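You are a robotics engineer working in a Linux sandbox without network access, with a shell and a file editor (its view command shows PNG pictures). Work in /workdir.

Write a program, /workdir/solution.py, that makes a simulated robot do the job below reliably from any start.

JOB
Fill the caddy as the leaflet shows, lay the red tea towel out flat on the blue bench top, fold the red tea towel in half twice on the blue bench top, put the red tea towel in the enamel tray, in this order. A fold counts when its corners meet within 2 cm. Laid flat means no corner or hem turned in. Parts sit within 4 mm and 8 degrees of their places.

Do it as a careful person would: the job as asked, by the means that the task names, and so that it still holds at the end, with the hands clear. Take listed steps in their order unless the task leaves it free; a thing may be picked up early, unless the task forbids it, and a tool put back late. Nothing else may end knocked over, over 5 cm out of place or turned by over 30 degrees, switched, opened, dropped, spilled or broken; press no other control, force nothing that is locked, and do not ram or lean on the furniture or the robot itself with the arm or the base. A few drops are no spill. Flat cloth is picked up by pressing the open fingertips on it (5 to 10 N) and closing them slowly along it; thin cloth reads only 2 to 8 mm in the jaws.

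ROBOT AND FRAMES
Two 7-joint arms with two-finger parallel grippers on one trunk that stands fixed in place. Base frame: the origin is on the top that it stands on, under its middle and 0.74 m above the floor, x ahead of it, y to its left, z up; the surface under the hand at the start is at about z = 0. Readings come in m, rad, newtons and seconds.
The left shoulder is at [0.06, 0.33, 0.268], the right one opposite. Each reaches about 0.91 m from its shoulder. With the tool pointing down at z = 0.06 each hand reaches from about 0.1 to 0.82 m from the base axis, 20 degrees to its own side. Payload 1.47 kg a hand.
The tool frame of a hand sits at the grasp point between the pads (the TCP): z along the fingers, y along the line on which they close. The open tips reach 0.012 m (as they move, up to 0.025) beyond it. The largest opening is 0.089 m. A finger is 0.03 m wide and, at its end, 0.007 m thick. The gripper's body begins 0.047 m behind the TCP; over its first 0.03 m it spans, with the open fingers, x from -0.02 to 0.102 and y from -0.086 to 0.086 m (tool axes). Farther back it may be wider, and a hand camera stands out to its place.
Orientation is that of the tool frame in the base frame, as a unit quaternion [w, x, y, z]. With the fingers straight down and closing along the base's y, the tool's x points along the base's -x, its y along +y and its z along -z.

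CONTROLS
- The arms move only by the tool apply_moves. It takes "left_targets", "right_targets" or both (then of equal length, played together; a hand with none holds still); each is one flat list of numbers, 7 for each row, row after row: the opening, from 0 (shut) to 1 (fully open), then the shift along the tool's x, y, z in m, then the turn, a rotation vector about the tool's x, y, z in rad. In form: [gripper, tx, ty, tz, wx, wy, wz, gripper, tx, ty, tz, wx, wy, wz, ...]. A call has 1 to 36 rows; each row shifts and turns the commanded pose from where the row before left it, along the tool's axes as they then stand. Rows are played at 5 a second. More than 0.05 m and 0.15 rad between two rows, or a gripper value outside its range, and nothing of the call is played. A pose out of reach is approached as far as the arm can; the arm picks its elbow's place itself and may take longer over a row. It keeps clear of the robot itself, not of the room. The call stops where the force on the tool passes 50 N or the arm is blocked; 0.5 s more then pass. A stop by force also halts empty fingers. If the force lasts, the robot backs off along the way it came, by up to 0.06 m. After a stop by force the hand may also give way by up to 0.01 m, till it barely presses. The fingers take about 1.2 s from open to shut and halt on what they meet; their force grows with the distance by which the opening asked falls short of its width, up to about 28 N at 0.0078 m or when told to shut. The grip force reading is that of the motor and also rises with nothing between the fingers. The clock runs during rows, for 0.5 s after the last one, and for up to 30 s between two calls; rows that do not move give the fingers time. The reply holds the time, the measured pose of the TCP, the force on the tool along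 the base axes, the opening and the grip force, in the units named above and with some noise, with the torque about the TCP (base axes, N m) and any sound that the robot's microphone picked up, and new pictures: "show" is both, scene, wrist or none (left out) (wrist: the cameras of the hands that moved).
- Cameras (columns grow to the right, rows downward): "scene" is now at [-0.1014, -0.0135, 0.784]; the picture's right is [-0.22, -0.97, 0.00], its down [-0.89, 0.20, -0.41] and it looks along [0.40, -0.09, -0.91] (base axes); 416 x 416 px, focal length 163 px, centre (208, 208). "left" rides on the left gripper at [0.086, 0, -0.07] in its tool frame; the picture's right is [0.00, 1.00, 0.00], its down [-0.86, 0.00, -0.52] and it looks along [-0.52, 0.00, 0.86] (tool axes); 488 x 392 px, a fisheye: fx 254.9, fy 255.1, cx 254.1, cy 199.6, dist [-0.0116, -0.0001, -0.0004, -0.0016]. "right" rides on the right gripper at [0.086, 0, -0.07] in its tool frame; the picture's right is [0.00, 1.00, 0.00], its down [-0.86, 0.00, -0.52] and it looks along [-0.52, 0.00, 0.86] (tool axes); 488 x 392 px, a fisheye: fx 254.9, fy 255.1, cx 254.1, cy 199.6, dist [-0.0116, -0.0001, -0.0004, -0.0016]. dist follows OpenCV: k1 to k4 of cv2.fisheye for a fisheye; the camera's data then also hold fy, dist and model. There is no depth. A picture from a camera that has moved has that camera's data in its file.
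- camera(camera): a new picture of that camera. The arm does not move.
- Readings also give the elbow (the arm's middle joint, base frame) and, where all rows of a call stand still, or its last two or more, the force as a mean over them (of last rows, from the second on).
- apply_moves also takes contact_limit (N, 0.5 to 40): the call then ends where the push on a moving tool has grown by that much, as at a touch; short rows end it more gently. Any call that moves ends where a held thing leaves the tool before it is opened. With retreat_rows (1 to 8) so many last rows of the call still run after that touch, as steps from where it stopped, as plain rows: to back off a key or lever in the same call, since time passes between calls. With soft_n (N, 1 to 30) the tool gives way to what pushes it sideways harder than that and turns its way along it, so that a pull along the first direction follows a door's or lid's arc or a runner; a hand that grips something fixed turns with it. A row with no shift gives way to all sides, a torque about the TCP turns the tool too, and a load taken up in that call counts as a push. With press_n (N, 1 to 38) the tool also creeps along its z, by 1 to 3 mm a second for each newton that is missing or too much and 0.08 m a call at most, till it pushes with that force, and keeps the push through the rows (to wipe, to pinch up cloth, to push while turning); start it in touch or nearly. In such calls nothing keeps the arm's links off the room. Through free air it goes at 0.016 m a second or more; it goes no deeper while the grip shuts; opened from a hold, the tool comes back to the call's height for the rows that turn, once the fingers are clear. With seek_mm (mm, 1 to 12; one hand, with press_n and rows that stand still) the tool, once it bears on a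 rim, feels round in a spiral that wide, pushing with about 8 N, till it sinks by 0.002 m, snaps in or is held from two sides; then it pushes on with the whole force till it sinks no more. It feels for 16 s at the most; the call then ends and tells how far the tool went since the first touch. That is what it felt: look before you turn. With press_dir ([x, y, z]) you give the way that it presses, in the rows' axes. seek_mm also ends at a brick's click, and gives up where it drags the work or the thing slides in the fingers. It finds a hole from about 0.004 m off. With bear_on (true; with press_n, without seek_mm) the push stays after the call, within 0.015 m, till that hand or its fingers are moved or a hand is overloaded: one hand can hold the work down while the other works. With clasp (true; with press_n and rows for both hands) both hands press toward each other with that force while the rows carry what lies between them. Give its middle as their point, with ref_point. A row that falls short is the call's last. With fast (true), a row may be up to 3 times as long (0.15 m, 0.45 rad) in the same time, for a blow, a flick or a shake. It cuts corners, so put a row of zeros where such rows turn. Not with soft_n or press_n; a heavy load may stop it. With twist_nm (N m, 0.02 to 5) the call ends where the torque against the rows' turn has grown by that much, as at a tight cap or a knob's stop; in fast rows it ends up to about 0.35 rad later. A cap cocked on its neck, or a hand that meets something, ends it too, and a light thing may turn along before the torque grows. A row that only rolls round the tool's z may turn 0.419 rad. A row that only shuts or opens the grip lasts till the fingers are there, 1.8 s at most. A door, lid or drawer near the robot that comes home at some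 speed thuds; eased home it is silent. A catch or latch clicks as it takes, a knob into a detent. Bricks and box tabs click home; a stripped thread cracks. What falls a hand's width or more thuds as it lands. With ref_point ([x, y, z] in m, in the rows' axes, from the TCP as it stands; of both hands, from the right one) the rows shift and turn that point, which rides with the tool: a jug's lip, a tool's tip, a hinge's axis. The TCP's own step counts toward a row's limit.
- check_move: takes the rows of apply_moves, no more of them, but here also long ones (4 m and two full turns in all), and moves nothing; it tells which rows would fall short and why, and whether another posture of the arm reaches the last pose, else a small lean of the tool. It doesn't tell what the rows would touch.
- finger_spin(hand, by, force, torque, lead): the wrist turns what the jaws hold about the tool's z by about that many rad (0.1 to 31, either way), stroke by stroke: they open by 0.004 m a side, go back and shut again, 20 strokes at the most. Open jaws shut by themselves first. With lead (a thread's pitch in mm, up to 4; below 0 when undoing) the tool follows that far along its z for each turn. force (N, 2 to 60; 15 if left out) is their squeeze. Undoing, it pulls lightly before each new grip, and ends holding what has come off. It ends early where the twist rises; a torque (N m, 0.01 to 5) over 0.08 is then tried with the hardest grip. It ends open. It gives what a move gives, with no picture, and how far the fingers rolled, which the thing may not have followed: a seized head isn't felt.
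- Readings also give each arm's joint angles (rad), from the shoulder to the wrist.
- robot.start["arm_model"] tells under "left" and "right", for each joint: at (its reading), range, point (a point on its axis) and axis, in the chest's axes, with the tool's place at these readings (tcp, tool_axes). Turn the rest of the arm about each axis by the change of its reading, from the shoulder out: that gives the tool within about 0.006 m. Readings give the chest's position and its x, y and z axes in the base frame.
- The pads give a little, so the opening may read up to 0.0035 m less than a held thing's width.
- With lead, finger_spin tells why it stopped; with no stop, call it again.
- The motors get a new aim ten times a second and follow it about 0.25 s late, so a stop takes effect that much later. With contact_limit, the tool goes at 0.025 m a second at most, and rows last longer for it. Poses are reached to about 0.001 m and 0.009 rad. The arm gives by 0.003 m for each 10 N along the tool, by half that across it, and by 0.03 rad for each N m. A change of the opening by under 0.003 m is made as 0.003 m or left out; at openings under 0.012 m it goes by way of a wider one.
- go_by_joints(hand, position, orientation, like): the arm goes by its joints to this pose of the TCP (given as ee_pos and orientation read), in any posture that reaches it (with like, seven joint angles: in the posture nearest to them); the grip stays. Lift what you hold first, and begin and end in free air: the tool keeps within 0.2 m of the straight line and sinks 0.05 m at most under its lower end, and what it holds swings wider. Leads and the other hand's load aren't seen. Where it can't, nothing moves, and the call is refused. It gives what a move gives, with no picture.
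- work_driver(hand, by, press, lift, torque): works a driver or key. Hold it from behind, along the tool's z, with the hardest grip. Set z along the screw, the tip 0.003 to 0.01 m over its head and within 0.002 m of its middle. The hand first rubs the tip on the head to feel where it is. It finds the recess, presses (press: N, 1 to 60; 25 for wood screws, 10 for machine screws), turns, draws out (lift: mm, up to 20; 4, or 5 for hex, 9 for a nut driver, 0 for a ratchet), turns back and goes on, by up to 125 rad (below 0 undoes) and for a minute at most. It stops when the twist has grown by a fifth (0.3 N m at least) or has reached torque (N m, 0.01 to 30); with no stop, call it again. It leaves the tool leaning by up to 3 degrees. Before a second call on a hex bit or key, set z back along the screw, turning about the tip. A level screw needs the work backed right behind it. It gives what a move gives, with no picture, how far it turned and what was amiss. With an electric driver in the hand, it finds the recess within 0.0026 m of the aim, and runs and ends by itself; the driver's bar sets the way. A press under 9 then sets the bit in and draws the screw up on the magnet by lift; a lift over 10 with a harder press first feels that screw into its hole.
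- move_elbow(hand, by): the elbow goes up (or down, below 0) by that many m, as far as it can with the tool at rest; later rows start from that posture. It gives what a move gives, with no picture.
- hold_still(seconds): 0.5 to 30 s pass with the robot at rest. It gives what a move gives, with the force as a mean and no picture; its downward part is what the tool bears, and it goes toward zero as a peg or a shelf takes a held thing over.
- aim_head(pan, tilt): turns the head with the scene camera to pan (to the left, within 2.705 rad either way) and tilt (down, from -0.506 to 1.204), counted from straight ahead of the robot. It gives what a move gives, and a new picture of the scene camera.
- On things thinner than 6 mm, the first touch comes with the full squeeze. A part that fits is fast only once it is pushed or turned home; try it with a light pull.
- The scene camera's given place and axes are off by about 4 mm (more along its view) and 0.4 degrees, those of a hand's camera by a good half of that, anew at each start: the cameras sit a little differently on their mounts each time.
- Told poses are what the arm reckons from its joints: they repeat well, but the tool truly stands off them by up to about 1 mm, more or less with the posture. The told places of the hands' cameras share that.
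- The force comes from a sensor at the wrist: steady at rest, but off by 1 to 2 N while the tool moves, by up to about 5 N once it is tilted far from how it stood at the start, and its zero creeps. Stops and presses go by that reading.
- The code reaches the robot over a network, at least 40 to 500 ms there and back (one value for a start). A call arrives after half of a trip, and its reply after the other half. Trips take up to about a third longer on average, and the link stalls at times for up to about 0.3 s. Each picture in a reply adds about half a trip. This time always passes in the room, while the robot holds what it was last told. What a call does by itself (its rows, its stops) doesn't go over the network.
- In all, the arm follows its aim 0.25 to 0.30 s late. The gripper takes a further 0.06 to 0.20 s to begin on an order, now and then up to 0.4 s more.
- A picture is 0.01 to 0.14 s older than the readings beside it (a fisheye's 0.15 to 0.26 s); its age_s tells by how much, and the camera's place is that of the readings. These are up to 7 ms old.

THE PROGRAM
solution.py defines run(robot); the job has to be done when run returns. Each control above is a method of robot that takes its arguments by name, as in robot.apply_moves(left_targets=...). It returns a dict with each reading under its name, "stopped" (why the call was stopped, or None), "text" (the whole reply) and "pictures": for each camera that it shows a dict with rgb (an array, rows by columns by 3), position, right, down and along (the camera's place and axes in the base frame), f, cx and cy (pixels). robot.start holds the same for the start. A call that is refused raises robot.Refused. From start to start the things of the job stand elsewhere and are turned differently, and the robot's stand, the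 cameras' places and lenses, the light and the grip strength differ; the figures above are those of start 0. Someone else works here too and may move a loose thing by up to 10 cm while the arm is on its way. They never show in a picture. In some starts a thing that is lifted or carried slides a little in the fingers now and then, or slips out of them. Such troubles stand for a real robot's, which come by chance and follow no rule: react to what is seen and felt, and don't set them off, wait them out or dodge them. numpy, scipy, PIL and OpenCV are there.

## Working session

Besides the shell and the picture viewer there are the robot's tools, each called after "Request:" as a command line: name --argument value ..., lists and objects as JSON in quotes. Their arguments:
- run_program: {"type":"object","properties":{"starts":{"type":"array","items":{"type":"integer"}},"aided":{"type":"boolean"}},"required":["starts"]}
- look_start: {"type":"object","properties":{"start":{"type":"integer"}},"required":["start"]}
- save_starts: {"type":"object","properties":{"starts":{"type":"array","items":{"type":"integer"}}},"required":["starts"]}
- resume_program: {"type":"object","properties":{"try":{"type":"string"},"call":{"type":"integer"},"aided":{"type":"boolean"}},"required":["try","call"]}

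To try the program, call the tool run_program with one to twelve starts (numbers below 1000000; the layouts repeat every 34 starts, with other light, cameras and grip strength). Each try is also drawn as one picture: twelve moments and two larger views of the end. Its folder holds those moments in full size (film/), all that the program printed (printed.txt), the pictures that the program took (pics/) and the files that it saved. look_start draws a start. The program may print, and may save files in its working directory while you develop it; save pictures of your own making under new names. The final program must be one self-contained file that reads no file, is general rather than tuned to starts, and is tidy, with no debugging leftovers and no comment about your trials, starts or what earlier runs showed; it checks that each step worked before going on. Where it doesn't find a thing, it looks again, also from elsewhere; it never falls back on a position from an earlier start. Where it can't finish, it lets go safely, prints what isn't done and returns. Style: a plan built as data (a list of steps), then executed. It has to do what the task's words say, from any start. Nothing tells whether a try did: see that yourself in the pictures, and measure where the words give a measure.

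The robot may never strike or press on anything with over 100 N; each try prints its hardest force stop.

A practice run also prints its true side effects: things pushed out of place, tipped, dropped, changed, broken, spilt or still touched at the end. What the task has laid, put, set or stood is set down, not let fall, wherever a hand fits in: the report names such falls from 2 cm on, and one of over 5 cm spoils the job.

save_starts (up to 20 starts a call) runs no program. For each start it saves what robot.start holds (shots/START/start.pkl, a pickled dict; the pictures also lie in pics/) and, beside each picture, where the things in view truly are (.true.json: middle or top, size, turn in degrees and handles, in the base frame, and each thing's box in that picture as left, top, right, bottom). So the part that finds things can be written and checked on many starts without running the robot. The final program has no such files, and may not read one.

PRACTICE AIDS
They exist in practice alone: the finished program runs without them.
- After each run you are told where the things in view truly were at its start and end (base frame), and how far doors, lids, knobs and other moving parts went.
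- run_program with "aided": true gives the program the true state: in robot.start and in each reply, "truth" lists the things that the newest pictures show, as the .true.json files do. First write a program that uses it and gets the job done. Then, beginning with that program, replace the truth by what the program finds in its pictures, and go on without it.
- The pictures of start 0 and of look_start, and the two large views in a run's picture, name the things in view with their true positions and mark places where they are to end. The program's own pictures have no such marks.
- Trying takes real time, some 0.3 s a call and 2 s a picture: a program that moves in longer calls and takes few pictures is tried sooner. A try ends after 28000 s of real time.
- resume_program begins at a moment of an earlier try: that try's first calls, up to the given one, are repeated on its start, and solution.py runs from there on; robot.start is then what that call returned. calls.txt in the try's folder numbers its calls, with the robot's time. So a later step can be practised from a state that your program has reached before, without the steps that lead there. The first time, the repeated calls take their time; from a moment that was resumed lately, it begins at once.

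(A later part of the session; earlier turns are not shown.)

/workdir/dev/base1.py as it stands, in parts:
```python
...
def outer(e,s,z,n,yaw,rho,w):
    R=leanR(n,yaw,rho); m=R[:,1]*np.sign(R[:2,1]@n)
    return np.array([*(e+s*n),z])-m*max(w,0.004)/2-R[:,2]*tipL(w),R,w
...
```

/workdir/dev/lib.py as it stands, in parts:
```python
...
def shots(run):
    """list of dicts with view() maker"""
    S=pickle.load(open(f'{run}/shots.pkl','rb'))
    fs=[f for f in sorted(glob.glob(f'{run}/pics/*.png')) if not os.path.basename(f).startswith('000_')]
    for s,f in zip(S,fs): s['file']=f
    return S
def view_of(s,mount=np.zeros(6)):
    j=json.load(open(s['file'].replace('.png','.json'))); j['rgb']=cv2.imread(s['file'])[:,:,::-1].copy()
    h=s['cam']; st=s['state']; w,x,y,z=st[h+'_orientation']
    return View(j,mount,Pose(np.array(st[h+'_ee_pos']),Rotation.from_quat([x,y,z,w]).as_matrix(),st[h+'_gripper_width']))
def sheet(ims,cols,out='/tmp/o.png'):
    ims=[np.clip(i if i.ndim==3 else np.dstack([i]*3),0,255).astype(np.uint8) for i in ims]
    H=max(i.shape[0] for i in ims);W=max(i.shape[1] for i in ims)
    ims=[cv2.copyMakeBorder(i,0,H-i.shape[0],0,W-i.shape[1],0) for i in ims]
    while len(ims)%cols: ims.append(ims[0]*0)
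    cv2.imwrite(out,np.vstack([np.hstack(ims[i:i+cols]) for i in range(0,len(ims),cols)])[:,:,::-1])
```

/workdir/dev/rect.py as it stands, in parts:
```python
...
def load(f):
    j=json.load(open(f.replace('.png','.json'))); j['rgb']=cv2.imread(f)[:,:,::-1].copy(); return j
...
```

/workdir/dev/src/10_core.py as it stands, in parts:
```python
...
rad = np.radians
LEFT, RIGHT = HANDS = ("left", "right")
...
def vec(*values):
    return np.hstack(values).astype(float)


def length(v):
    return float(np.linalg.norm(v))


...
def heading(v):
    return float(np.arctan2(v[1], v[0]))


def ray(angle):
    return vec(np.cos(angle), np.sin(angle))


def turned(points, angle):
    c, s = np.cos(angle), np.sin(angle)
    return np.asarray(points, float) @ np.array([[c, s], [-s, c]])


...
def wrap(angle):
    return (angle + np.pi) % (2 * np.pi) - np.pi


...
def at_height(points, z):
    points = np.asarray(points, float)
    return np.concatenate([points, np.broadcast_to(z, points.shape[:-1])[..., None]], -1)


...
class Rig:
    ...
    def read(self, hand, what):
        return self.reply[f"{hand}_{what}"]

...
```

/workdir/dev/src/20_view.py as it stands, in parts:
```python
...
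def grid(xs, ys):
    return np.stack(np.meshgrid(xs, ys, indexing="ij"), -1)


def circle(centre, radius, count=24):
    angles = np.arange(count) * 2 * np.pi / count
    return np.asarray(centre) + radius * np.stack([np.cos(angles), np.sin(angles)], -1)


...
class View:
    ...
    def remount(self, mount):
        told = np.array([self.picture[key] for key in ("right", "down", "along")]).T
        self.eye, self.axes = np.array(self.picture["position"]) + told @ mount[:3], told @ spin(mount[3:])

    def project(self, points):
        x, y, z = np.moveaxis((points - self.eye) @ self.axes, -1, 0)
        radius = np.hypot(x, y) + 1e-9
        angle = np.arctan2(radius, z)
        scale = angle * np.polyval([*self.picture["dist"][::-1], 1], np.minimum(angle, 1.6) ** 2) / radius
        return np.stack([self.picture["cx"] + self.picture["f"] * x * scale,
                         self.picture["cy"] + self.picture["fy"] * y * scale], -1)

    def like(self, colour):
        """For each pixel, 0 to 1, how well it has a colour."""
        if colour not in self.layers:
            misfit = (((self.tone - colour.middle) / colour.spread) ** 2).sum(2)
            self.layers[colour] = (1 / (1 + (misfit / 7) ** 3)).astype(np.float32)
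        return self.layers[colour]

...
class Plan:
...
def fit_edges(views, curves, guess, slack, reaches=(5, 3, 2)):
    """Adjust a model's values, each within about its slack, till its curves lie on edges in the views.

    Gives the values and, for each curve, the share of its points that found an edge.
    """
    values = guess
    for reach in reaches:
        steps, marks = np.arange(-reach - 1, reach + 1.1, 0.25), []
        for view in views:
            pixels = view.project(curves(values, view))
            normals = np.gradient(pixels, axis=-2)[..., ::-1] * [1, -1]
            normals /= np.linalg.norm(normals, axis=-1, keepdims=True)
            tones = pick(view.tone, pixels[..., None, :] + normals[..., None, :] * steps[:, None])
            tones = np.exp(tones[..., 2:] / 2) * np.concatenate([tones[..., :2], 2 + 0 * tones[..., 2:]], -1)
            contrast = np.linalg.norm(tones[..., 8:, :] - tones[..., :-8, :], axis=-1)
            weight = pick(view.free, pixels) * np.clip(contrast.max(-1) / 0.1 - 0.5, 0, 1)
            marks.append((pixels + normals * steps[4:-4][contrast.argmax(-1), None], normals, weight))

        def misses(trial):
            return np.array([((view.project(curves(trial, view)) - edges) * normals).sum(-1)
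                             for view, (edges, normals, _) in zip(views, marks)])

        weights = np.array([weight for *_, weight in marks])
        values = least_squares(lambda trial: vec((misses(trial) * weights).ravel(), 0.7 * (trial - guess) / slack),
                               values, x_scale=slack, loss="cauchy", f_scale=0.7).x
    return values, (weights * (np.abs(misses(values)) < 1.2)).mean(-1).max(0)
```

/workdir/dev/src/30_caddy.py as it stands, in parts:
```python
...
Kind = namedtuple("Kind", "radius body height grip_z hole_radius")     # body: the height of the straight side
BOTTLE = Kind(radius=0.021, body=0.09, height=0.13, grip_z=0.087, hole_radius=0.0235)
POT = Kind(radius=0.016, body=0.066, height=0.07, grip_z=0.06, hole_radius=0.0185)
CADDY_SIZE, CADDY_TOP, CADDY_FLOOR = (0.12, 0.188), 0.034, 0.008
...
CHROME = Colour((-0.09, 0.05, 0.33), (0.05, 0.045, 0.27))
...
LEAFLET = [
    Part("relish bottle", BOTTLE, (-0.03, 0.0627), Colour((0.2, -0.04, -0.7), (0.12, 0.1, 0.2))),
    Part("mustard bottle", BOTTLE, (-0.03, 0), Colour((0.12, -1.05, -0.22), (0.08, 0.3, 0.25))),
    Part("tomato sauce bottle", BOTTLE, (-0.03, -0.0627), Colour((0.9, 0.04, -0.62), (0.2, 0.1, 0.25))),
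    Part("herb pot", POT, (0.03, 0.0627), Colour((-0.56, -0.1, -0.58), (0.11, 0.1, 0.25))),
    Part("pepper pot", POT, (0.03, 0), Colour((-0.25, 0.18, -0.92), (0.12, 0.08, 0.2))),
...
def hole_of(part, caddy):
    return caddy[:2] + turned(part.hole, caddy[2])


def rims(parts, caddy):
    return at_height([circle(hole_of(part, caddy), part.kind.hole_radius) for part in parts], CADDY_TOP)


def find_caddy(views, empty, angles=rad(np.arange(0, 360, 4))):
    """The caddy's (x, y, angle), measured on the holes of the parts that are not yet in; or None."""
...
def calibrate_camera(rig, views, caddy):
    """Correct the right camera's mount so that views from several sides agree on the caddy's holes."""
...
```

View /tmp/o.png

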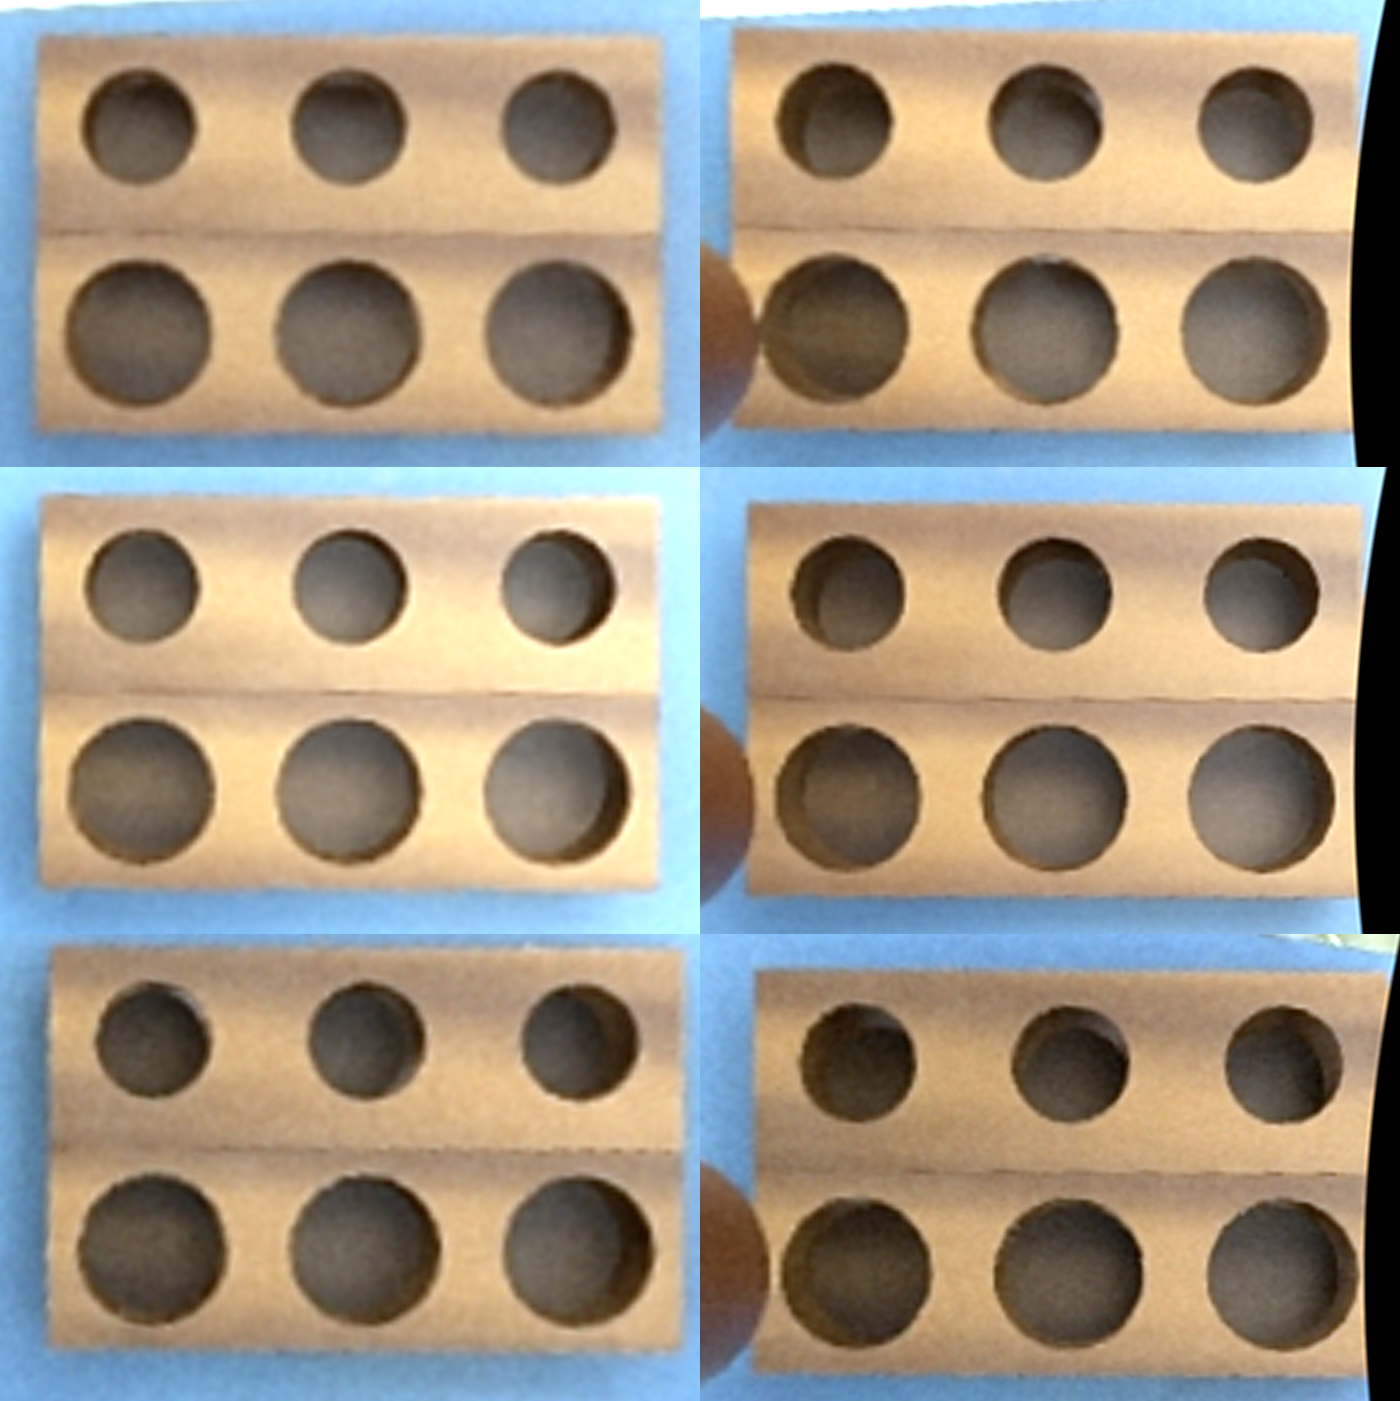

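```bash
cd /workdir && sed -i 's/hole_radius=0.0235/hole_radius=0.0222/; s/hole_radius=0.0185/hole_radius=0.0172/' dev/src/30_caddy.py && cat > /tmp/a.py <<'E'
exec(open('/workdir/dev/lib.py').read())
A=[]
for run in sorted(glob.glob('runs/059_*')):
    S=shots(run); V=[view_of(s) for s in S[:3]]
    c,fit,found=find_caddy(V,LEAFLET)
    def curves(q,view):
        view.remount(q[3:9])
        return at_height([circle(q[:2]+turned((np.sign(p.hole[0])*q[9],np.sign(p.hole[1])*q[10]),q[2]),q[11] if p.kind is BOTTLE else q[12]) for p in LEAFLET],CADDY_TOP)
    q,f=fit_edges(V,curves,vec(c,np.zeros(6),0.03,0.0627,0.0222,0.0172),vec(0.01,0.01,0.05,[0.002]*3,[0.005]*3,[0.003]*4))
    k=S[2]['truth']['sauce caddy']; t=vec(k['centre'][:2],rad(k['yaw']-90))
    print(run[-2:],np.round(1000*(q[:2]-t[:2]),1),np.round(q[3:6]*1000,1),np.round(np.degrees(q[6:9]),2),np.round(q[9:]*1000,2),f.min().round(2)); A.append(q[3:])
print(np.mean(A,0)*1000)
E
python3 /tmp/a.py
```

```text
46 [-4.2  2.1] [-2.  -0.5 10.1] [0.   0.13 0.07] [30.3  61.59 21.3  16.41] 1.0
47 [-0.2  1.4] [ 0.3 -0.4 -0.8] [ 0.12  0.18 -1.36] [30.85 62.6  21.88 16.85] 1.0
48 [1.  1.5] [-0.9  0.2  0.6] [-0.39  0.15 -0.07] [30.85 62.58 21.48 16.43] 1.0
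49 [ 5.8 -0.3] [ -0.6   1.8 -13.6] [-0.38 -0.08  0.15] [31.8  64.61 22.58 17.44] 1.0
50 [1.7 0. ] [2.9 0.  1.3] [-0.14  0.17 -0.17] [31.14 63.15 22.12 17.05] 1.0
51 [0.2 0.8] [-0.2 -0.6 -0.9] [ 0.15 -0.13  0.09] [30.76 62.28 21.2  16.09] 1.0
53 [-0.  -0.2] [0.6 1.9 1. ] [-0.24  0.32 -0.1 ] [31.08 63.08 22.06 17.03] 1.0
54 [ 0.5 -1.9] [-0.7 -3.5 -0. ] [-0.08  0.04  0.14] [30.86 62.61 21.61 16.59] 1.0
55 [-2.5 -1.1] [ 2.7 -0.1 -0.8] [-0.11  0.07  0.16] [31.03 62.88 21.55 16.56] 1.0
56 [-0.   1.6] [ 2.1 -1.1  0.8] [-0.29  0.28 -0.17] [30.89 62.6  21.46 16.36] 1.0
57 [-0.6  0.9] [-1.1  0.6  0.8] [-0.16 -0.03 -0.05] [30.75 62.43 21.69 16.65] 1.0
58 [ 3. -2.] [-0.5  2.8 -0.2] [-0.24 -0.2  -0.01] [31.55 64.13 22.35 17.08] 1.0
[ 0.2104  0.1036 -0.1453 -2.5736  1.326  -1.933  30.9895 62.878  21.7732 16.7124]
```

```bash
cd /workdir && sed -i 's/hole_radius=0.0222/hole_radius=0.0217/; s/hole_radius=0.0172/hole_radius=0.0167/; s/(-0.03, /(-0.031, /; s/POT, (0.03, /POT, (0.031, /' dev/src/30_caddy.py && python3 - <<'E'
s=open('/workdir/dev/src/20_view.py').read()
old=s[s.index("        values = least_squares(lambda"):s.index("    return values, (weights")]
new='''        values = least_squares(lambda trial: vec(weights.ravel() * np.arctan(misses(trial).ravel() / reach * 2) * reach,
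                                                 (trial - guess) / slack * 2), values, x_scale=slack).x
'''
open('/workdir/dev/src/20_view.py','w').write(s.replace(old,new))
E
cat > /tmp/a.py <<'E'
exec(open('/workdir/dev/lib.py').read())
import time
class R: mount={}
M={}
for run in sorted(glob.glob('runs/059_*')):
    S=shots(run); V=[view_of(s) for s in S[:3]]
    k=S[2]['truth']['sauce caddy']; t=vec(k['centre'][:2],rad(k['yaw']-90))
    e=lambda c: np.round(vec((c[:2]-t[:2])*1000,np.degrees(wrap(c[2]-t[2]))),1)
    c,fit,found=find_caddy(V,LEAFLET)
    c2,found2=calibrate_camera(R,V,c); m=R.mount[RIGHT]; M[run]=m
    print(run[-2:],e(c),'%.2f'%fit,'%.2f'%found.min(),e(c2),'%.2f'%found2.min(),np.round(m[:3]*1000,1),np.round(np.degrees(m[3:]),2))
    out=[]
    for s in S:
        if s['tag'].startswith('over'):
            i=[p.name for p in LEAFLET].index(s['tag'][5:])
            v=view_of(s,m)
            c3,found=fit_edges([v], lambda values, view: rims(LEAFLET[i:], values), c2, vec(0.005, 0.005, 0.02))
            out.append('%s %.2f'%(np.round(1000*(hole_of(LEAFLET[i],c3)-hole_of(LEAFLET[i],c2)),1),found[0]))
    print('    ',' | '.join(out))
pickle.dump(M,open('dev/mounts.pkl','wb'))
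E
python3 /tmp/a.py
```

```text
46 [ 0.5  1.4 -0.1] 0.74 1.00 [-0.6  1.6 -0.1] 1.00 [-1.9  0.2  2.2] [-0.02  0.1   0.14]
     [3.8 1.2] 0.96 | [ 1.  -0.1] 1.00 | [ 1.6 -1. ] 1.00 | [ 2.1 -0.2] 1.00 | [ 1.9 -1.4] 1.00 | [ 2.3 -1.8] 1.00
47 [-1.2 -1.4 -0.8] 0.65 1.00 [-0.3 -1.1 -0.5] 1.00 [ 2.1 -0.4 -0.9] [ 0.12 -0.19 -0.4 ]
     [0.9 0.6] 1.00 | [2.4 0. ] 1.00 | [-0.  -0.5] 1.00 | [ 0.2 -0.7] 1.00 | [ 0.7 -0.5] 1.00 | [ 0.5 -1.3] 1.00
48 [3.  1.  0.4] 0.70 1.00 [1.3 0.7 0.6] 1.00 [-0.6  0.7 -0.7] [-0.34  0.1   0.01]
     [ 0.3 -1.7] 1.00 | [ 0.1 -1.8] 1.00 | [-0.4 -1.8] 1.00 | [-0.1 -1. ] 1.00 | [-0.  -2.5] 1.00 | [-0.8 -1.7] 1.00
49 [ 2.5  0.6 -0.3] 0.59 1.00 [ 0.5  0.9 -0.2] 1.00 [-0.2  1.1 -0.8] [-0.28 -0.1   0.05]
     [ 1.3 -0.1] 1.00 | [ 1.2 -0. ] 1.00 | [ 0.2 -0.6] 1.00 | [ 1.7 -0.7] 1.00 | [ 0.5 -0.3] 1.00 | [ 1.1 -1.5] 1.00
50 [3.2 2.6 0.6] 0.65 0.83 [ 0.4 -0.4  0.8] 1.00 [ 2.8 -0.4  4.1] [-0.17  0.19 -0.15]
     [ 0.5 -0.1] 1.00 | [-1.4 -0.5] 0.95 | [-1.7 -0.9] 0.96
51 [-0.9  0.6 -0. ] 0.70 0.88 [1.7 0.4 0. ] 1.00 [-0.3 -0.3 -4.5] [ 0.13 -0.1   0.02]
     
53 [2.8 1.6 0.3] 0.62 1.00 [-1.1 -0.   0.4] 1.00 [1.2 1.5 3.5] [-0.26  0.22 -0.04]
     [ 2.1 -1.5] 0.96
54 [-1.2 -2.1  0. ] 0.75 1.00 [ 1. -2. -0.] 1.00 [-1.  -2.4 -0.8] [0.06 0.07 0.14]
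     [-0.1  1. ] 1.00 | [1.  1.4] 1.00 | [-0.1  0.1] 1.00 | [1.2 1.6] 1.00 | [1.  0.2] 1.00 | [ 1.1 -0. ] 1.00
55 [-1.6  2.  -0.2] 0.70 1.00 [-2.1 -0.7 -0.3] 1.00 [ 1.9 -0.2 -0.5] [-0.12  0.18  0.05]
     [ 0.7 -0.4] 1.00 | [ 0.9 -0.4] 1.00 | [0.1 0.3] 1.00 | [ 0.8 -0.4] 1.00
56 [ 0.7  4.1 -0.4] 0.66 1.00 [ 0.5  1.2 -0.2] 1.00 [ 1.9 -0.3 -0.6] [-0.19  0.28 -0.06]
     [0.4 0.3] 0.96 | [ 0.2 -0.4] 0.96
57 [ 0.5 -0.  -0.2] 0.51 1.00 [-0.1  1.  -0.2] 1.00 [-1.   0.9 -0.8] [-0.14 -0.06 -0.02]
     [-0.2  1.1] 1.00 | [-0.2  0.6] 1.00 | [0.  0.5] 1.00 | [0.  0.3] 1.00 | [0.3 0.2] 1.00
58 [ 6.2 -2.7 -0.5] 0.63 0.62 [-0.3 -0.6 -0.3] 1.00 [-0.   1.5  7.5] [-0.31 -0.23 -0.11]
     [0.5 1.1] 1.00 | [1.  0.6] 1.00 | [1.5 0.3] 1.00 | [1.  0.1] 1.00 | [0.5 0.3] 1.00 | [ 1.  -0.3] 1.00
```

```bash
cd /workdir && python3 - <<'E'
s=open('dev/src/30_caddy.py').read()
head,tail=s.split('def hand_points')
head+='''UP = vec(0, 0, 1)
Found = namedtuple("Found", "foot axis score")      # the middle of a part's bottom, and the way to its top


def facing(view, feet, axis, kind):
    """For parts at feet: the directions toward the camera and to the side, and the sine and cosine of the view."""
    sight = view.eye - feet - axis * kind.body / 2
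    sight /= np.linalg.norm(sight, axis=-1, keepdims=True)
    side = np.cross(axis, sight)
    sine = np.linalg.norm(side, axis=-1, keepdims=True) + 1e-6
    return np.cross(side / sine, axis), side / sine, sine[..., 0], sight @ axis


def likeness(views, part, feet, axis):
    """How well the views show the part at each of the feet: its colours within its outline and not around it."""
    kind, r = part.kind, part.kind.radius
    coloured = kind.body if kind is BOTTLE else 0.046
    flank = [(r * np.cos(a), r * np.sin(a), z * coloured) for a in (-0.8, 0, 0.8) for z in (0.1, 0.35, 0.6, 0.9)]
    top = [(*point, kind.body + 0.004) for point in circle((0, 0), 0.6 * r, 6)]
    top += [(0, 0, z) for z in (0.1, 0.11) if kind is BOTTLE]
    ring = [(0, side * (r + 0.006), z * kind.body) for side in (-1, 1) for z in (0.15, 0.5, 0.9)]
    ring += [(r + 0.006, 0, -0.004), (-r - 0.006, 0, kind.body + 0.01)]
    sums = np.zeros((2, 3, len(feet)))
    for view in views:
        front, side, sine, cosine = facing(view, feet, axis, kind)
        body, lid = view.like(part.colour), view.like(part.colour if kind is BOTTLE else CHROME)
        for row, (samples, layer, weight) in enumerate(
                [(flank, body, sine ** 2), (top, lid, 1 + 0 * sine), (ring, np.maximum(body, lid), 1 + 0 * sine)]):
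            f, s, z = np.array(samples).T[..., None, None]
            value, seen = view.at(layer, feet + f * front * np.where(cosine < 0, -1, 1)[:, None] ** (row == 2) + s * side + z * axis)
            sums[:, row] += (value * seen).mean(0) * weight, seen.mean(0) * weight
    flank, top, ring = sums[0] / (sums[1] + [[0.02], [0.2], [0.2]])
    return np.sqrt((flank + 0.02) * (top + 0.02)) - 0.7 * ring


def search(views, part, places, z, axes):
    """The likeliest of all given places and attitudes for a part."""
    feet = at_height(places.reshape(-1, 2), z)
    scores = np.array([likeness(views, part, feet, axis) for axis in axes])
    which, where = np.unravel_index(scores.argmax(), scores.shape)
    return Found(feet[where], axes[which], scores.max())


def outline(kind, foot, axis, view):
    """Points on the outline of an upright part: down one side, round the bottom's front and up the other."""
    front, side, _, _ = facing(view, foot, axis, kind)
    heights, arc = np.linspace(0.012, kind.body - 0.008, 12), np.linspace(-1.2, 1.2, 12)
    curves = [(0 * arc, 0 * arc + 1, heights), (0 * arc, 0 * arc - 1, heights), (np.cos(arc), np.sin(arc), 0 * arc + 0.001)]
    return np.array([foot + kind.radius * (np.outer(f, front) + np.outer(s, side)) + np.outer(z, axis) for f, s, z in curves])


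'''
open('dev/src/30_caddy.py','w').write(head+'def hand_points'+tail)
E
cat > /tmp/a.py <<'E'
exec(open('/workdir/dev/lib.py').read())
import time
M=pickle.load(open('dev/mounts.pkl','rb'))
for run in sorted(glob.glob('runs/059_*')):
    S=shots(run); V=[view_of(s,M[run]) for s in S[:3]]; out=[]; t0=time.time()
    for p in LEAFLET:
        t=np.array(S[2]['truth'][p.name]['centre'][:2])
        G=grid(np.arange(0.08,0.6,0.006),np.arange(-0.98,-0.3,0.006)).reshape(-1,2)
        sc=likeness(V,p,at_height(G,0),UP); i=sc.argmax()
        other=sc[np.linalg.norm(G-t,axis=1)>0.03].max()
        f=search(V,p,G[i]+grid(*[np.arange(-0.006,0.0061,0.001)]*2),0,[UP])
        out.append('%3d %3d %.2f/%.2f'%(*(1000*(f.foot[:2]-t)),f.score,other))
    print(run[-2:],' | '.join(out),'%.1f'%(time.time()-t0))
E
python3 /tmp/a.py
```

```text
46  -2   0 0.77/0.57 |   0   0 0.81/0.37 |  -4   3 0.82/0.40 |  -2   2 0.80/0.24 |   0   6 0.74/0.30 |  -1   4 0.85/0.73 0.7
47  -2  -1 0.74/0.41 |  -4  -2 0.75/0.29 |  -3   3 0.78/0.41 |   0   1 0.68/0.28 |   0   0 0.84/0.28 | -226  35 0.72/0.67 0.6
48   3   2 0.76/0.56 |   1   4 0.79/0.39 |  -3   3 0.78/0.32 |   0  -1 0.80/0.25 |   3   2 0.75/0.30 |   0  -1 0.87/0.60 0.6
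49  -3   1 0.70/0.50 |   0  -1 0.74/0.41 |  -1   3 0.85/0.35 |   0   3 0.71/0.24 |   0   0 0.72/0.38 |   2   2 0.82/0.67 0.6
50  -1  -3 0.78/0.54 |  -2   1 0.83/0.41 |   2   3 0.71/0.30 |   0  -1 0.84/0.24 |   0   0 0.75/0.24 |   0  -3 0.85/0.67 0.6
51  -2   0 0.74/0.56 |  -1   2 0.78/0.39 |   1   4 0.86/0.33 |   0  -1 0.74/0.25 |   1   0 0.79/0.41 |   1   1 0.77/0.63 0.6
53  -1   2 0.81/0.59 |  -3  -3 0.79/0.38 |  -4   1 0.72/0.38 |   1   0 0.86/0.25 |   0   1 0.70/0.30 |   0   0 0.75/0.53 0.6
54   0  -4 0.70/0.56 |   0  -3 0.84/0.36 |   0   1 0.72/0.42 |   0   0 0.79/0.20 |   2  -1 0.51/0.39 | -239 221 0.83/0.82 0.6
55  -3  -2 0.75/0.42 |   0  -4 0.87/0.22 |   3  -1 0.72/0.33 |  -1  -2 0.70/0.24 |   0   1 0.73/0.23 |  -1   0 0.86/0.71 0.6
56  -1  -2 0.83/0.47 |  -2   0 0.90/0.37 |   0   6 0.79/0.33 |   0   0 0.75/0.22 |   0   2 0.73/0.28 |  -1   1 0.85/0.65 0.6
57   0   0 0.68/0.39 |  -1   0 0.82/0.41 |  -3   2 0.79/0.35 |  -2   2 0.76/0.26 |   0   0 0.74/0.33 |   0   1 0.88/0.61 0.6
58  -4  -1 0.73/0.56 |  -2  -3 0.79/0.40 |  -2   3 0.77/0.36 |   0  -2 0.76/0.24 |  -1   2 0.74/0.32 |  -1   0 0.89/0.55 0.6
```

```bash
cd /workdir && cat > /tmp/a.py <<'E'
exec(open('/workdir/dev/lib.py').read())
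ims=[]
for f in sorted(glob.glob('shots/*/pics/*scene.png'),key=lambda s:int(s.split('/')[1]))+sorted(glob.glob('runs/059_*/pics/000_scene.png')):
    im=cv2.imread(f)[90:300,70:400,::-1].copy(); cv2.putText(im,f.split('/')[1][-2:],(2,12),0,0.5,(255,0,0)); ims.append(cv2.resize(im,None,fx=0.75,fy=0.75,interpolation=cv2.INTER_AREA))
sheet(ims,7)
E
python3 /tmp/a.py
```

```text
(no output)
```

View /tmp/o.png

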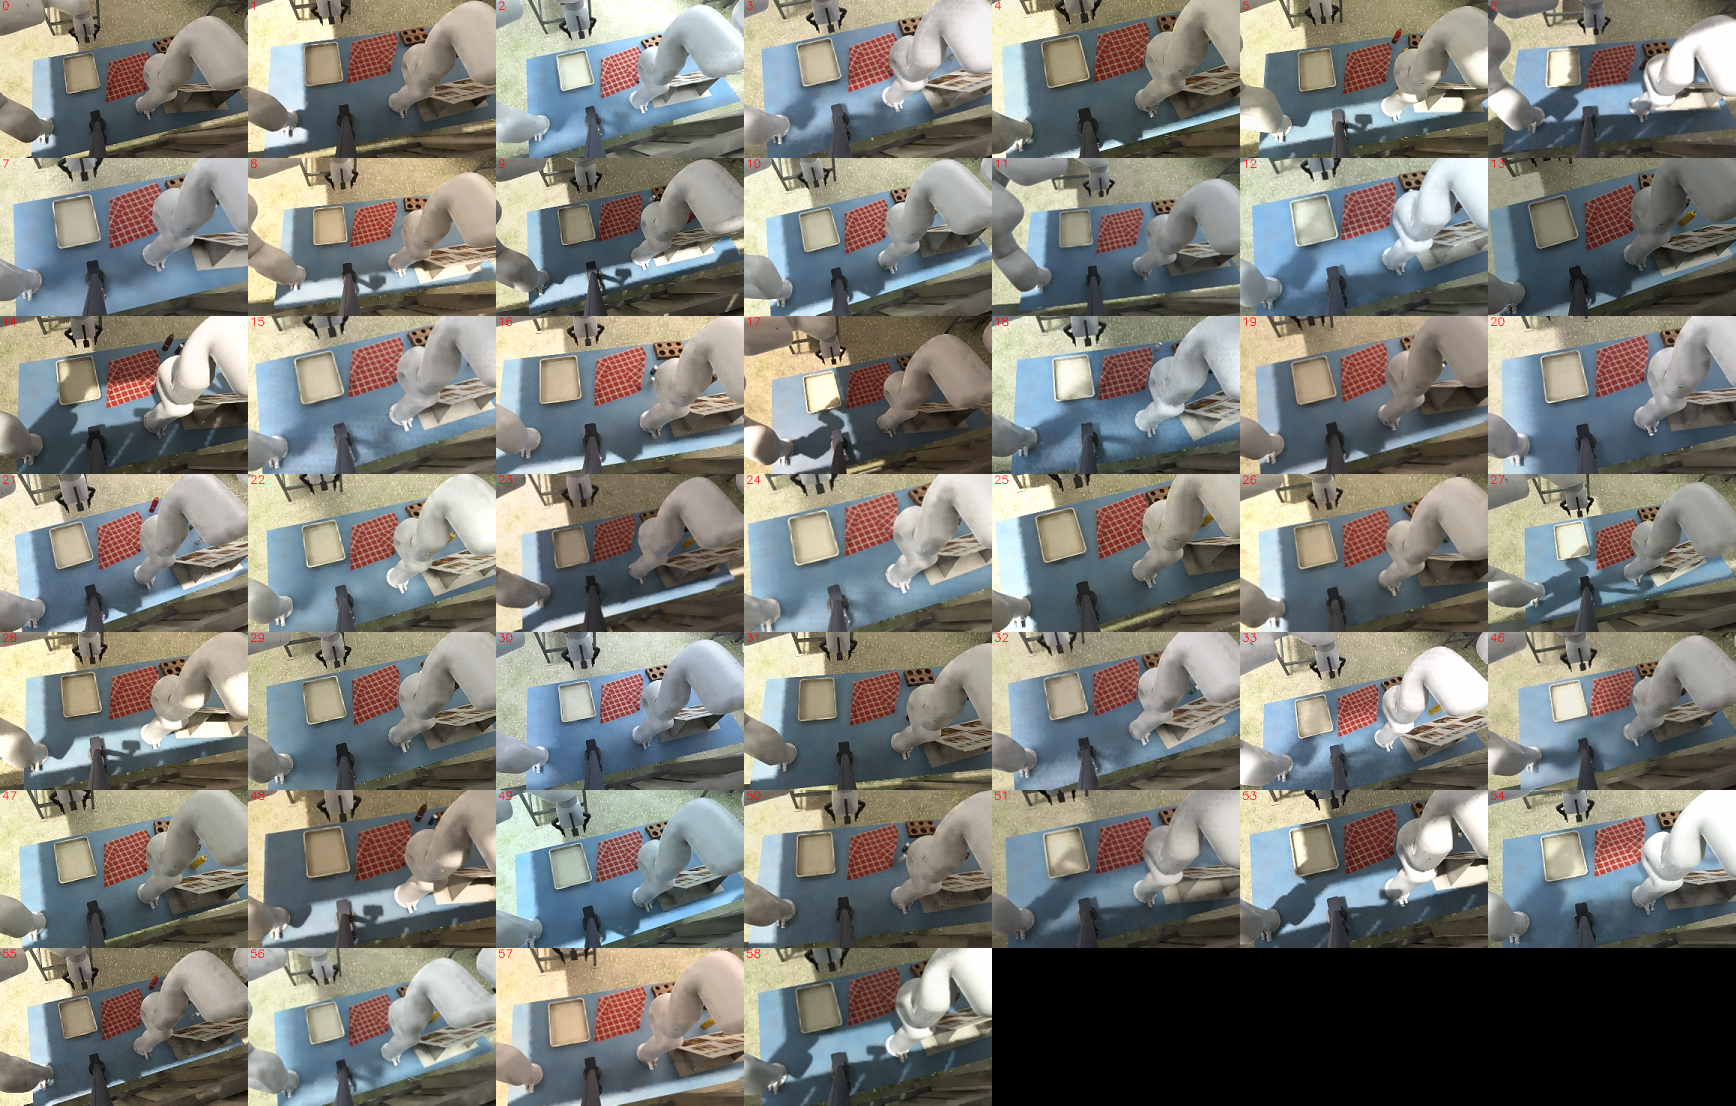

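```bash
cd /workdir && python3 - <<'E'
s=open('dev/src/30_caddy.py').read()
old=s[s.index("    ring += [(r + 0.006, 0, -0.004)"):s.index("def search(")]
new='''    ring += [(r + 0.006, 0, -0.004), (-r - 0.006, 0, kind.body + 0.01)]
    ground = [(*((r + 0.012) * ray(a)), 0.01) for a in (-1.6, -0.8, 0, 0.8, 1.6)]
    sums = np.zeros((2, 4, len(feet)))
    for view in views:
        front, side, sine, cosine = facing(view, feet, axis, kind)
        body, lid = view.like(part.colour), view.like(part.colour if kind is BOTTLE else CHROME)
        for row, (samples, layer, weight) in enumerate([(flank, body, sine ** 2), (top, lid, cosine > -0.2),
                                                        (ring, np.maximum(body, lid), 1), (ground, view.like(BENCH), 1)]):
            f, s, z = np.array(samples).T[..., None, None]
            value, seen = view.at(layer, feet + f * front + s * side + z * axis)
            sums[:, row] += (value * seen).mean(0) * weight, seen.mean(0) * weight
    flank, top, ring, ground = sums[0] / (sums[1] + [[0.02], [0.1], [0.1], [0.1]])
    return np.sqrt((flank + 0.02) * (top + 0.02)) * np.minimum(0.4 + 1.5 * ground, 1) - 0.7 * ring


'''
open('dev/src/30_caddy.py','w').write(s.replace(old,new))
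E
cat > /tmp/a.py <<'E'
exec(open('/workdir/dev/lib.py').read())
import time
M=pickle.load(open('dev/mounts.pkl','rb'))
E1=[];E2=[];E3=[]
for run in sorted(glob.glob('runs/059_*')):
    S=shots(run); V=[view_of(s,M[run]) for s in S[:3]]; out=[]; out2=[]; t0=time.time()
    for p in LEAFLET:
        t=np.array(S[2]['truth'][p.name]['centre'][:2])
        G=grid(np.arange(0.08,0.6,0.006),np.arange(-0.98,-0.3,0.006)).reshape(-1,2)
        sc=likeness(V,p,at_height(G,0),UP); i=sc.argmax()
        other=sc[np.linalg.norm(G-t,axis=1)>0.03].max()
        f=search(V,p,G[i]+grid(*[np.arange(-0.006,0.0061,0.002)]*2),0,[UP])
        q,fd=fit_edges(V,lambda q,v:outline(p.kind,vec(q,0),UP,v),f.foot[:2],vec(0.004,0.004),(3,2))
        out.append('%4.1f %4.1f %.2f/%.2f'%(*(1000*(q-t)),f.score,other)); E1.append(q-t)
        H=[view_of(s,M[run]) for s in S if s['tag']=='hover '+p.name]
        if len(H)==2 and not run.endswith('53'):
            o=''
            for h,E in zip(H,(E2,E3)):
                f2=search([h],p,q+grid(*[np.arange(-0.016,0.0161,0.002)]*2),0,[UP])
                q2,fd=fit_edges([h],lambda q,v:outline(p.kind,vec(q,0),UP,v),f2.foot[:2],vec(0.004,0.004),(5,3,2))
                e=turned(q2-t,-heading(-h.axes[:2,1])); E.append(e)
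                o+='%4.1f %4.1f %.2f '%(*(1000*e),f2.score)
            out2.append(o)
    print(run[-2:],' | '.join(out)); print('   ','| '.join(out2))
for E in (E1,E2,E3): print(np.mean(E,0)*1000,np.std(E,0)*1000)
E
python3 /tmp/a.py
```

```text
46 -2.2  1.5 0.78/0.48 | -1.4  1.7 0.82/0.24 | -1.8  2.5 0.83/0.31 | -1.5  1.9 0.81/0.24 | -0.7  2.6 0.75/0.30 | -1.7  2.4 0.86/0.75
    -2.9 -1.2 0.66 -2.1 -0.2 0.74 | -2.6 -2.5 0.76 -1.8 -0.4 0.83 | -3.0 -0.2 0.68 -2.6 -0.5 0.76 | -1.6  2.6 0.57 -1.2  1.0 0.65 | -0.9  2.3 0.53  0.6  2.5 0.66 | -3.5  1.5 0.72 -1.8  1.9 0.70 
47 -0.6 -0.2 0.75/0.40 | -1.8 -1.1 0.76/0.26 |  0.0 -0.5 0.79/0.30 | -0.5 -0.5 0.68/0.29 | -1.6 -0.5 0.85/0.28 | -228.7 34.2 0.75/0.70
    -0.5 -1.4 0.65 -0.6 -1.1 0.67 | -0.5 -1.8 0.80  0.2 -2.2 0.80 | -0.3 -1.1 0.71  0.3 -0.9 0.78 | -1.3 -1.7 0.53 -0.7 -2.5 0.62 | -0.7 -2.1 0.33 -1.9 -3.8 0.49 | -233.2 -25.2 0.79 -232.1 -23.6 0.12 
48  0.7  1.0 0.78/0.41 | -0.7  0.4 0.80/0.25 | -0.5 -0.7 0.79/0.30 | -0.3 -0.8 0.81/0.25 |  1.3  0.3 0.74/0.30 |  0.5 -0.3 0.89/0.61
    -9.2  1.0 0.60 -14.8 -2.7 0.64 | -0.0  0.6 0.73 -0.6  1.2 0.74 | -1.1  0.4 0.70 -0.6  0.5 0.75 | -0.3 -0.2 0.65 -1.0  0.6 0.74 | -9.8 -0.9 0.50 -1.3 -1.0 0.64 | -1.2 -0.2 0.83 -1.0 -0.6 0.77 
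49 -0.6  1.1 0.70/0.40 |  0.7  0.6 0.75/0.28 | -0.4  0.2 0.86/0.33 | -0.8  1.1 0.72/0.25 | -1.0  1.8 0.73/0.38 |  0.2  0.4 0.83/0.68
    -13.5  3.0 0.60 -2.8  0.6 0.67 | -2.5  0.5 0.77 -1.8 -0.2 0.83 | -2.5  0.2 0.70 -1.3  0.6 0.74 | -0.8  0.7 0.63 -0.0 -0.2 0.73 | -1.3  1.1 0.29 -0.8  0.8 0.50 |  0.0  1.2 0.78  0.1  1.1 0.65 
50  0.5 -1.4 0.79/0.38 | -0.2 -1.8 0.84/0.25 |  0.6 -0.6 0.72/0.30 | -0.2 -1.2 0.85/0.24 |  0.3 -0.5 0.76/0.24 | -0.2 -1.5 0.86/0.68
    -10.8  1.5 0.61 -15.0  2.9 0.67 |  0.8 -1.0 0.74  1.0 -1.1 0.79 | -0.1 -1.7 0.66 -13.7 -4.2 0.75 | -13.7 -0.8 0.52 -1.7 -1.5 0.67 
51  0.1  1.8 0.75/0.41 | -0.2  1.3 0.79/0.30 |  1.2  0.9 0.88/0.34 | -0.1  2.4 0.74/0.25 | -0.2  1.9 0.80/0.42 | -4.8 -1.1 0.78/0.66
    -12.0  2.4 0.71 -15.3  3.3 0.69 
53 -1.2 -1.5 0.82/0.33 | -0.5 -1.1 0.81/0.28 | -1.3 -1.4 0.74/0.37 | -1.4  1.1 0.87/0.25 | -0.5 -0.5 0.71/0.31 |  1.5 -0.3 0.75/0.52
    
54  0.4 -1.2 0.70/0.45 | -1.8 -2.1 0.85/0.22 |  1.0 -1.5 0.73/0.43 |  0.5 -0.4 0.80/0.20 |  1.3 -1.3 0.51/0.40 | -241.7 220.1 0.84/0.84
    -13.6 -0.4 0.64 -15.5  3.2 0.70 | -0.0  0.6 0.77  0.2  0.2 0.82 |  0.2  0.3 0.73 -15.5 -4.1 0.79 | -0.6 -0.6 0.63 -0.2 -1.0 0.65 |  0.1 -0.6 0.54  0.3 -0.5 0.60 | -263.4 -196.7 0.01 -263.6 -196.5 0.01 
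55 -1.8 -1.2 0.76/0.36 | -1.6 -1.2 0.88/0.21 |  1.0 -1.3 0.73/0.30 | -2.4  0.8 0.71/0.25 | -1.0  0.0 0.74/0.23 | -1.3 -0.4 0.87/0.72
    -12.8  0.6 0.57 -17.2 -4.6 0.74 |  0.1 -0.6 0.76  0.0 -1.1 0.80 | -0.4 -0.8 0.61 -14.7 -4.4 0.67 | -11.6  1.3 0.51 -1.5 -0.5 0.69 | -0.8 -0.3 0.41 -1.0 -0.8 0.57 
56 -1.2 -1.8 0.84/0.41 | -2.4  2.0 0.91/0.22 | -0.7  2.0 0.80/0.32 | -2.2  0.3 0.76/0.22 | -1.9  2.1 0.73/0.29 | -0.5  0.9 0.86/0.66
    -2.5  1.1 0.60 -2.0  0.7 0.78 | -2.8  0.2 0.80 -2.6  0.2 0.84 | -2.3  0.8 0.65 -2.1  0.6 0.73 
57 -2.4  0.6 0.69/0.40 | -1.9  2.9 0.83/0.26 | -1.0  1.6 0.80/0.34 | -1.3  1.4 0.77/0.27 | -1.9  1.5 0.75/0.33 |  0.5  1.3 0.89/0.62
    -11.5  0.1 0.60 -2.5 -0.8 0.67 | -3.7 -0.1 0.76 -3.0  0.1 0.80 | -3.6 -0.6 0.61 -21.4  1.4 0.65 | -2.6  0.4 0.60 -2.2 -0.4 0.72 | -1.7  1.3 0.30 -2.0  0.9 0.54 
58 -2.5 -0.4 0.73/0.44 | -2.0 -0.5 0.79/0.28 | -1.4 -0.2 0.77/0.34 | -2.0 -0.9 0.76/0.25 | -1.0  0.7 0.75/0.33 | -2.9 -1.6 0.91/0.56
    -1.1 -1.5 0.61 -0.9 -0.9 0.66 | -0.9 -1.0 0.74 -0.9 -0.9 0.79 | -1.0 -1.0 0.70 -0.4 -1.0 0.75 | -3.4 -0.9 0.62 -1.6 -1.0 0.80 | -1.2 -0.1 0.45 -0.5 -0.5 0.64 | -1.8  0.2 0.73 -0.9  0.2 0.81 
[-7.307   3.7229] [38.5594 26.0176]
[-12.4378  -4.0934] [46.5413 26.7006]
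[-12.7112  -4.4633] [46.5504 26.6235]
```

```bash
cd /workdir && cat > /tmp/a.py <<'E'
exec(open('/workdir/dev/lib.py').read())
M=pickle.load(open('dev/mounts.pkl','rb'))
ims=[]
for run in sorted(glob.glob('runs/059_*')):
    S=shots(run); V=[view_of(s,M[run]) for s in S[:3]]
    p=LEAFLET[5]; t=np.array(S[2]['truth'][p.name]['centre'][:2])
    G=grid(np.arange(0.08,0.6,0.006),np.arange(-0.98,-0.3,0.006)).reshape(-1,2)
    sc=likeness(V,p,at_height(G,0),UP); sc[np.linalg.norm(G-t,axis=1)<0.03]=0
    g=G[sc.argmax()]; print(run[-2:],g,sc.max().round(2),[q.name for q in LEAFLET if length(np.array(S[2]['truth'][q.name]['centre'][:2])-g)<0.03])
    if run[-2:] in('46','47','54','55'):
        for v in V:
            im=v.rgb.copy(); 
            for z in (0,0.07): cv2.circle(im,tuple(v.project(vec(g,z)).astype(int)),4,(255,0,255),1)
            ims.append(im)
sheet(ims,3)
E
python3 /tmp/a.py
```

```text
46 [ 0.134 -0.458] 0.75 []
47 [ 0.086 -0.44 ] 0.7 []
48 [ 0.164 -0.5  ] 0.61 []
49 [ 0.128 -0.422] 0.68 []
50 [ 0.14 -0.44] 0.68 []
51 [ 0.146 -0.452] 0.66 []
53 [ 0.182 -0.554] 0.52 []
54 [ 0.146 -0.458] 0.84 []
55 [ 0.086 -0.518] 0.72 []
56 [ 0.086 -0.488] 0.66 []
57 [ 0.086 -0.47 ] 0.62 []
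58 [ 0.146 -0.47 ] 0.56 []
```

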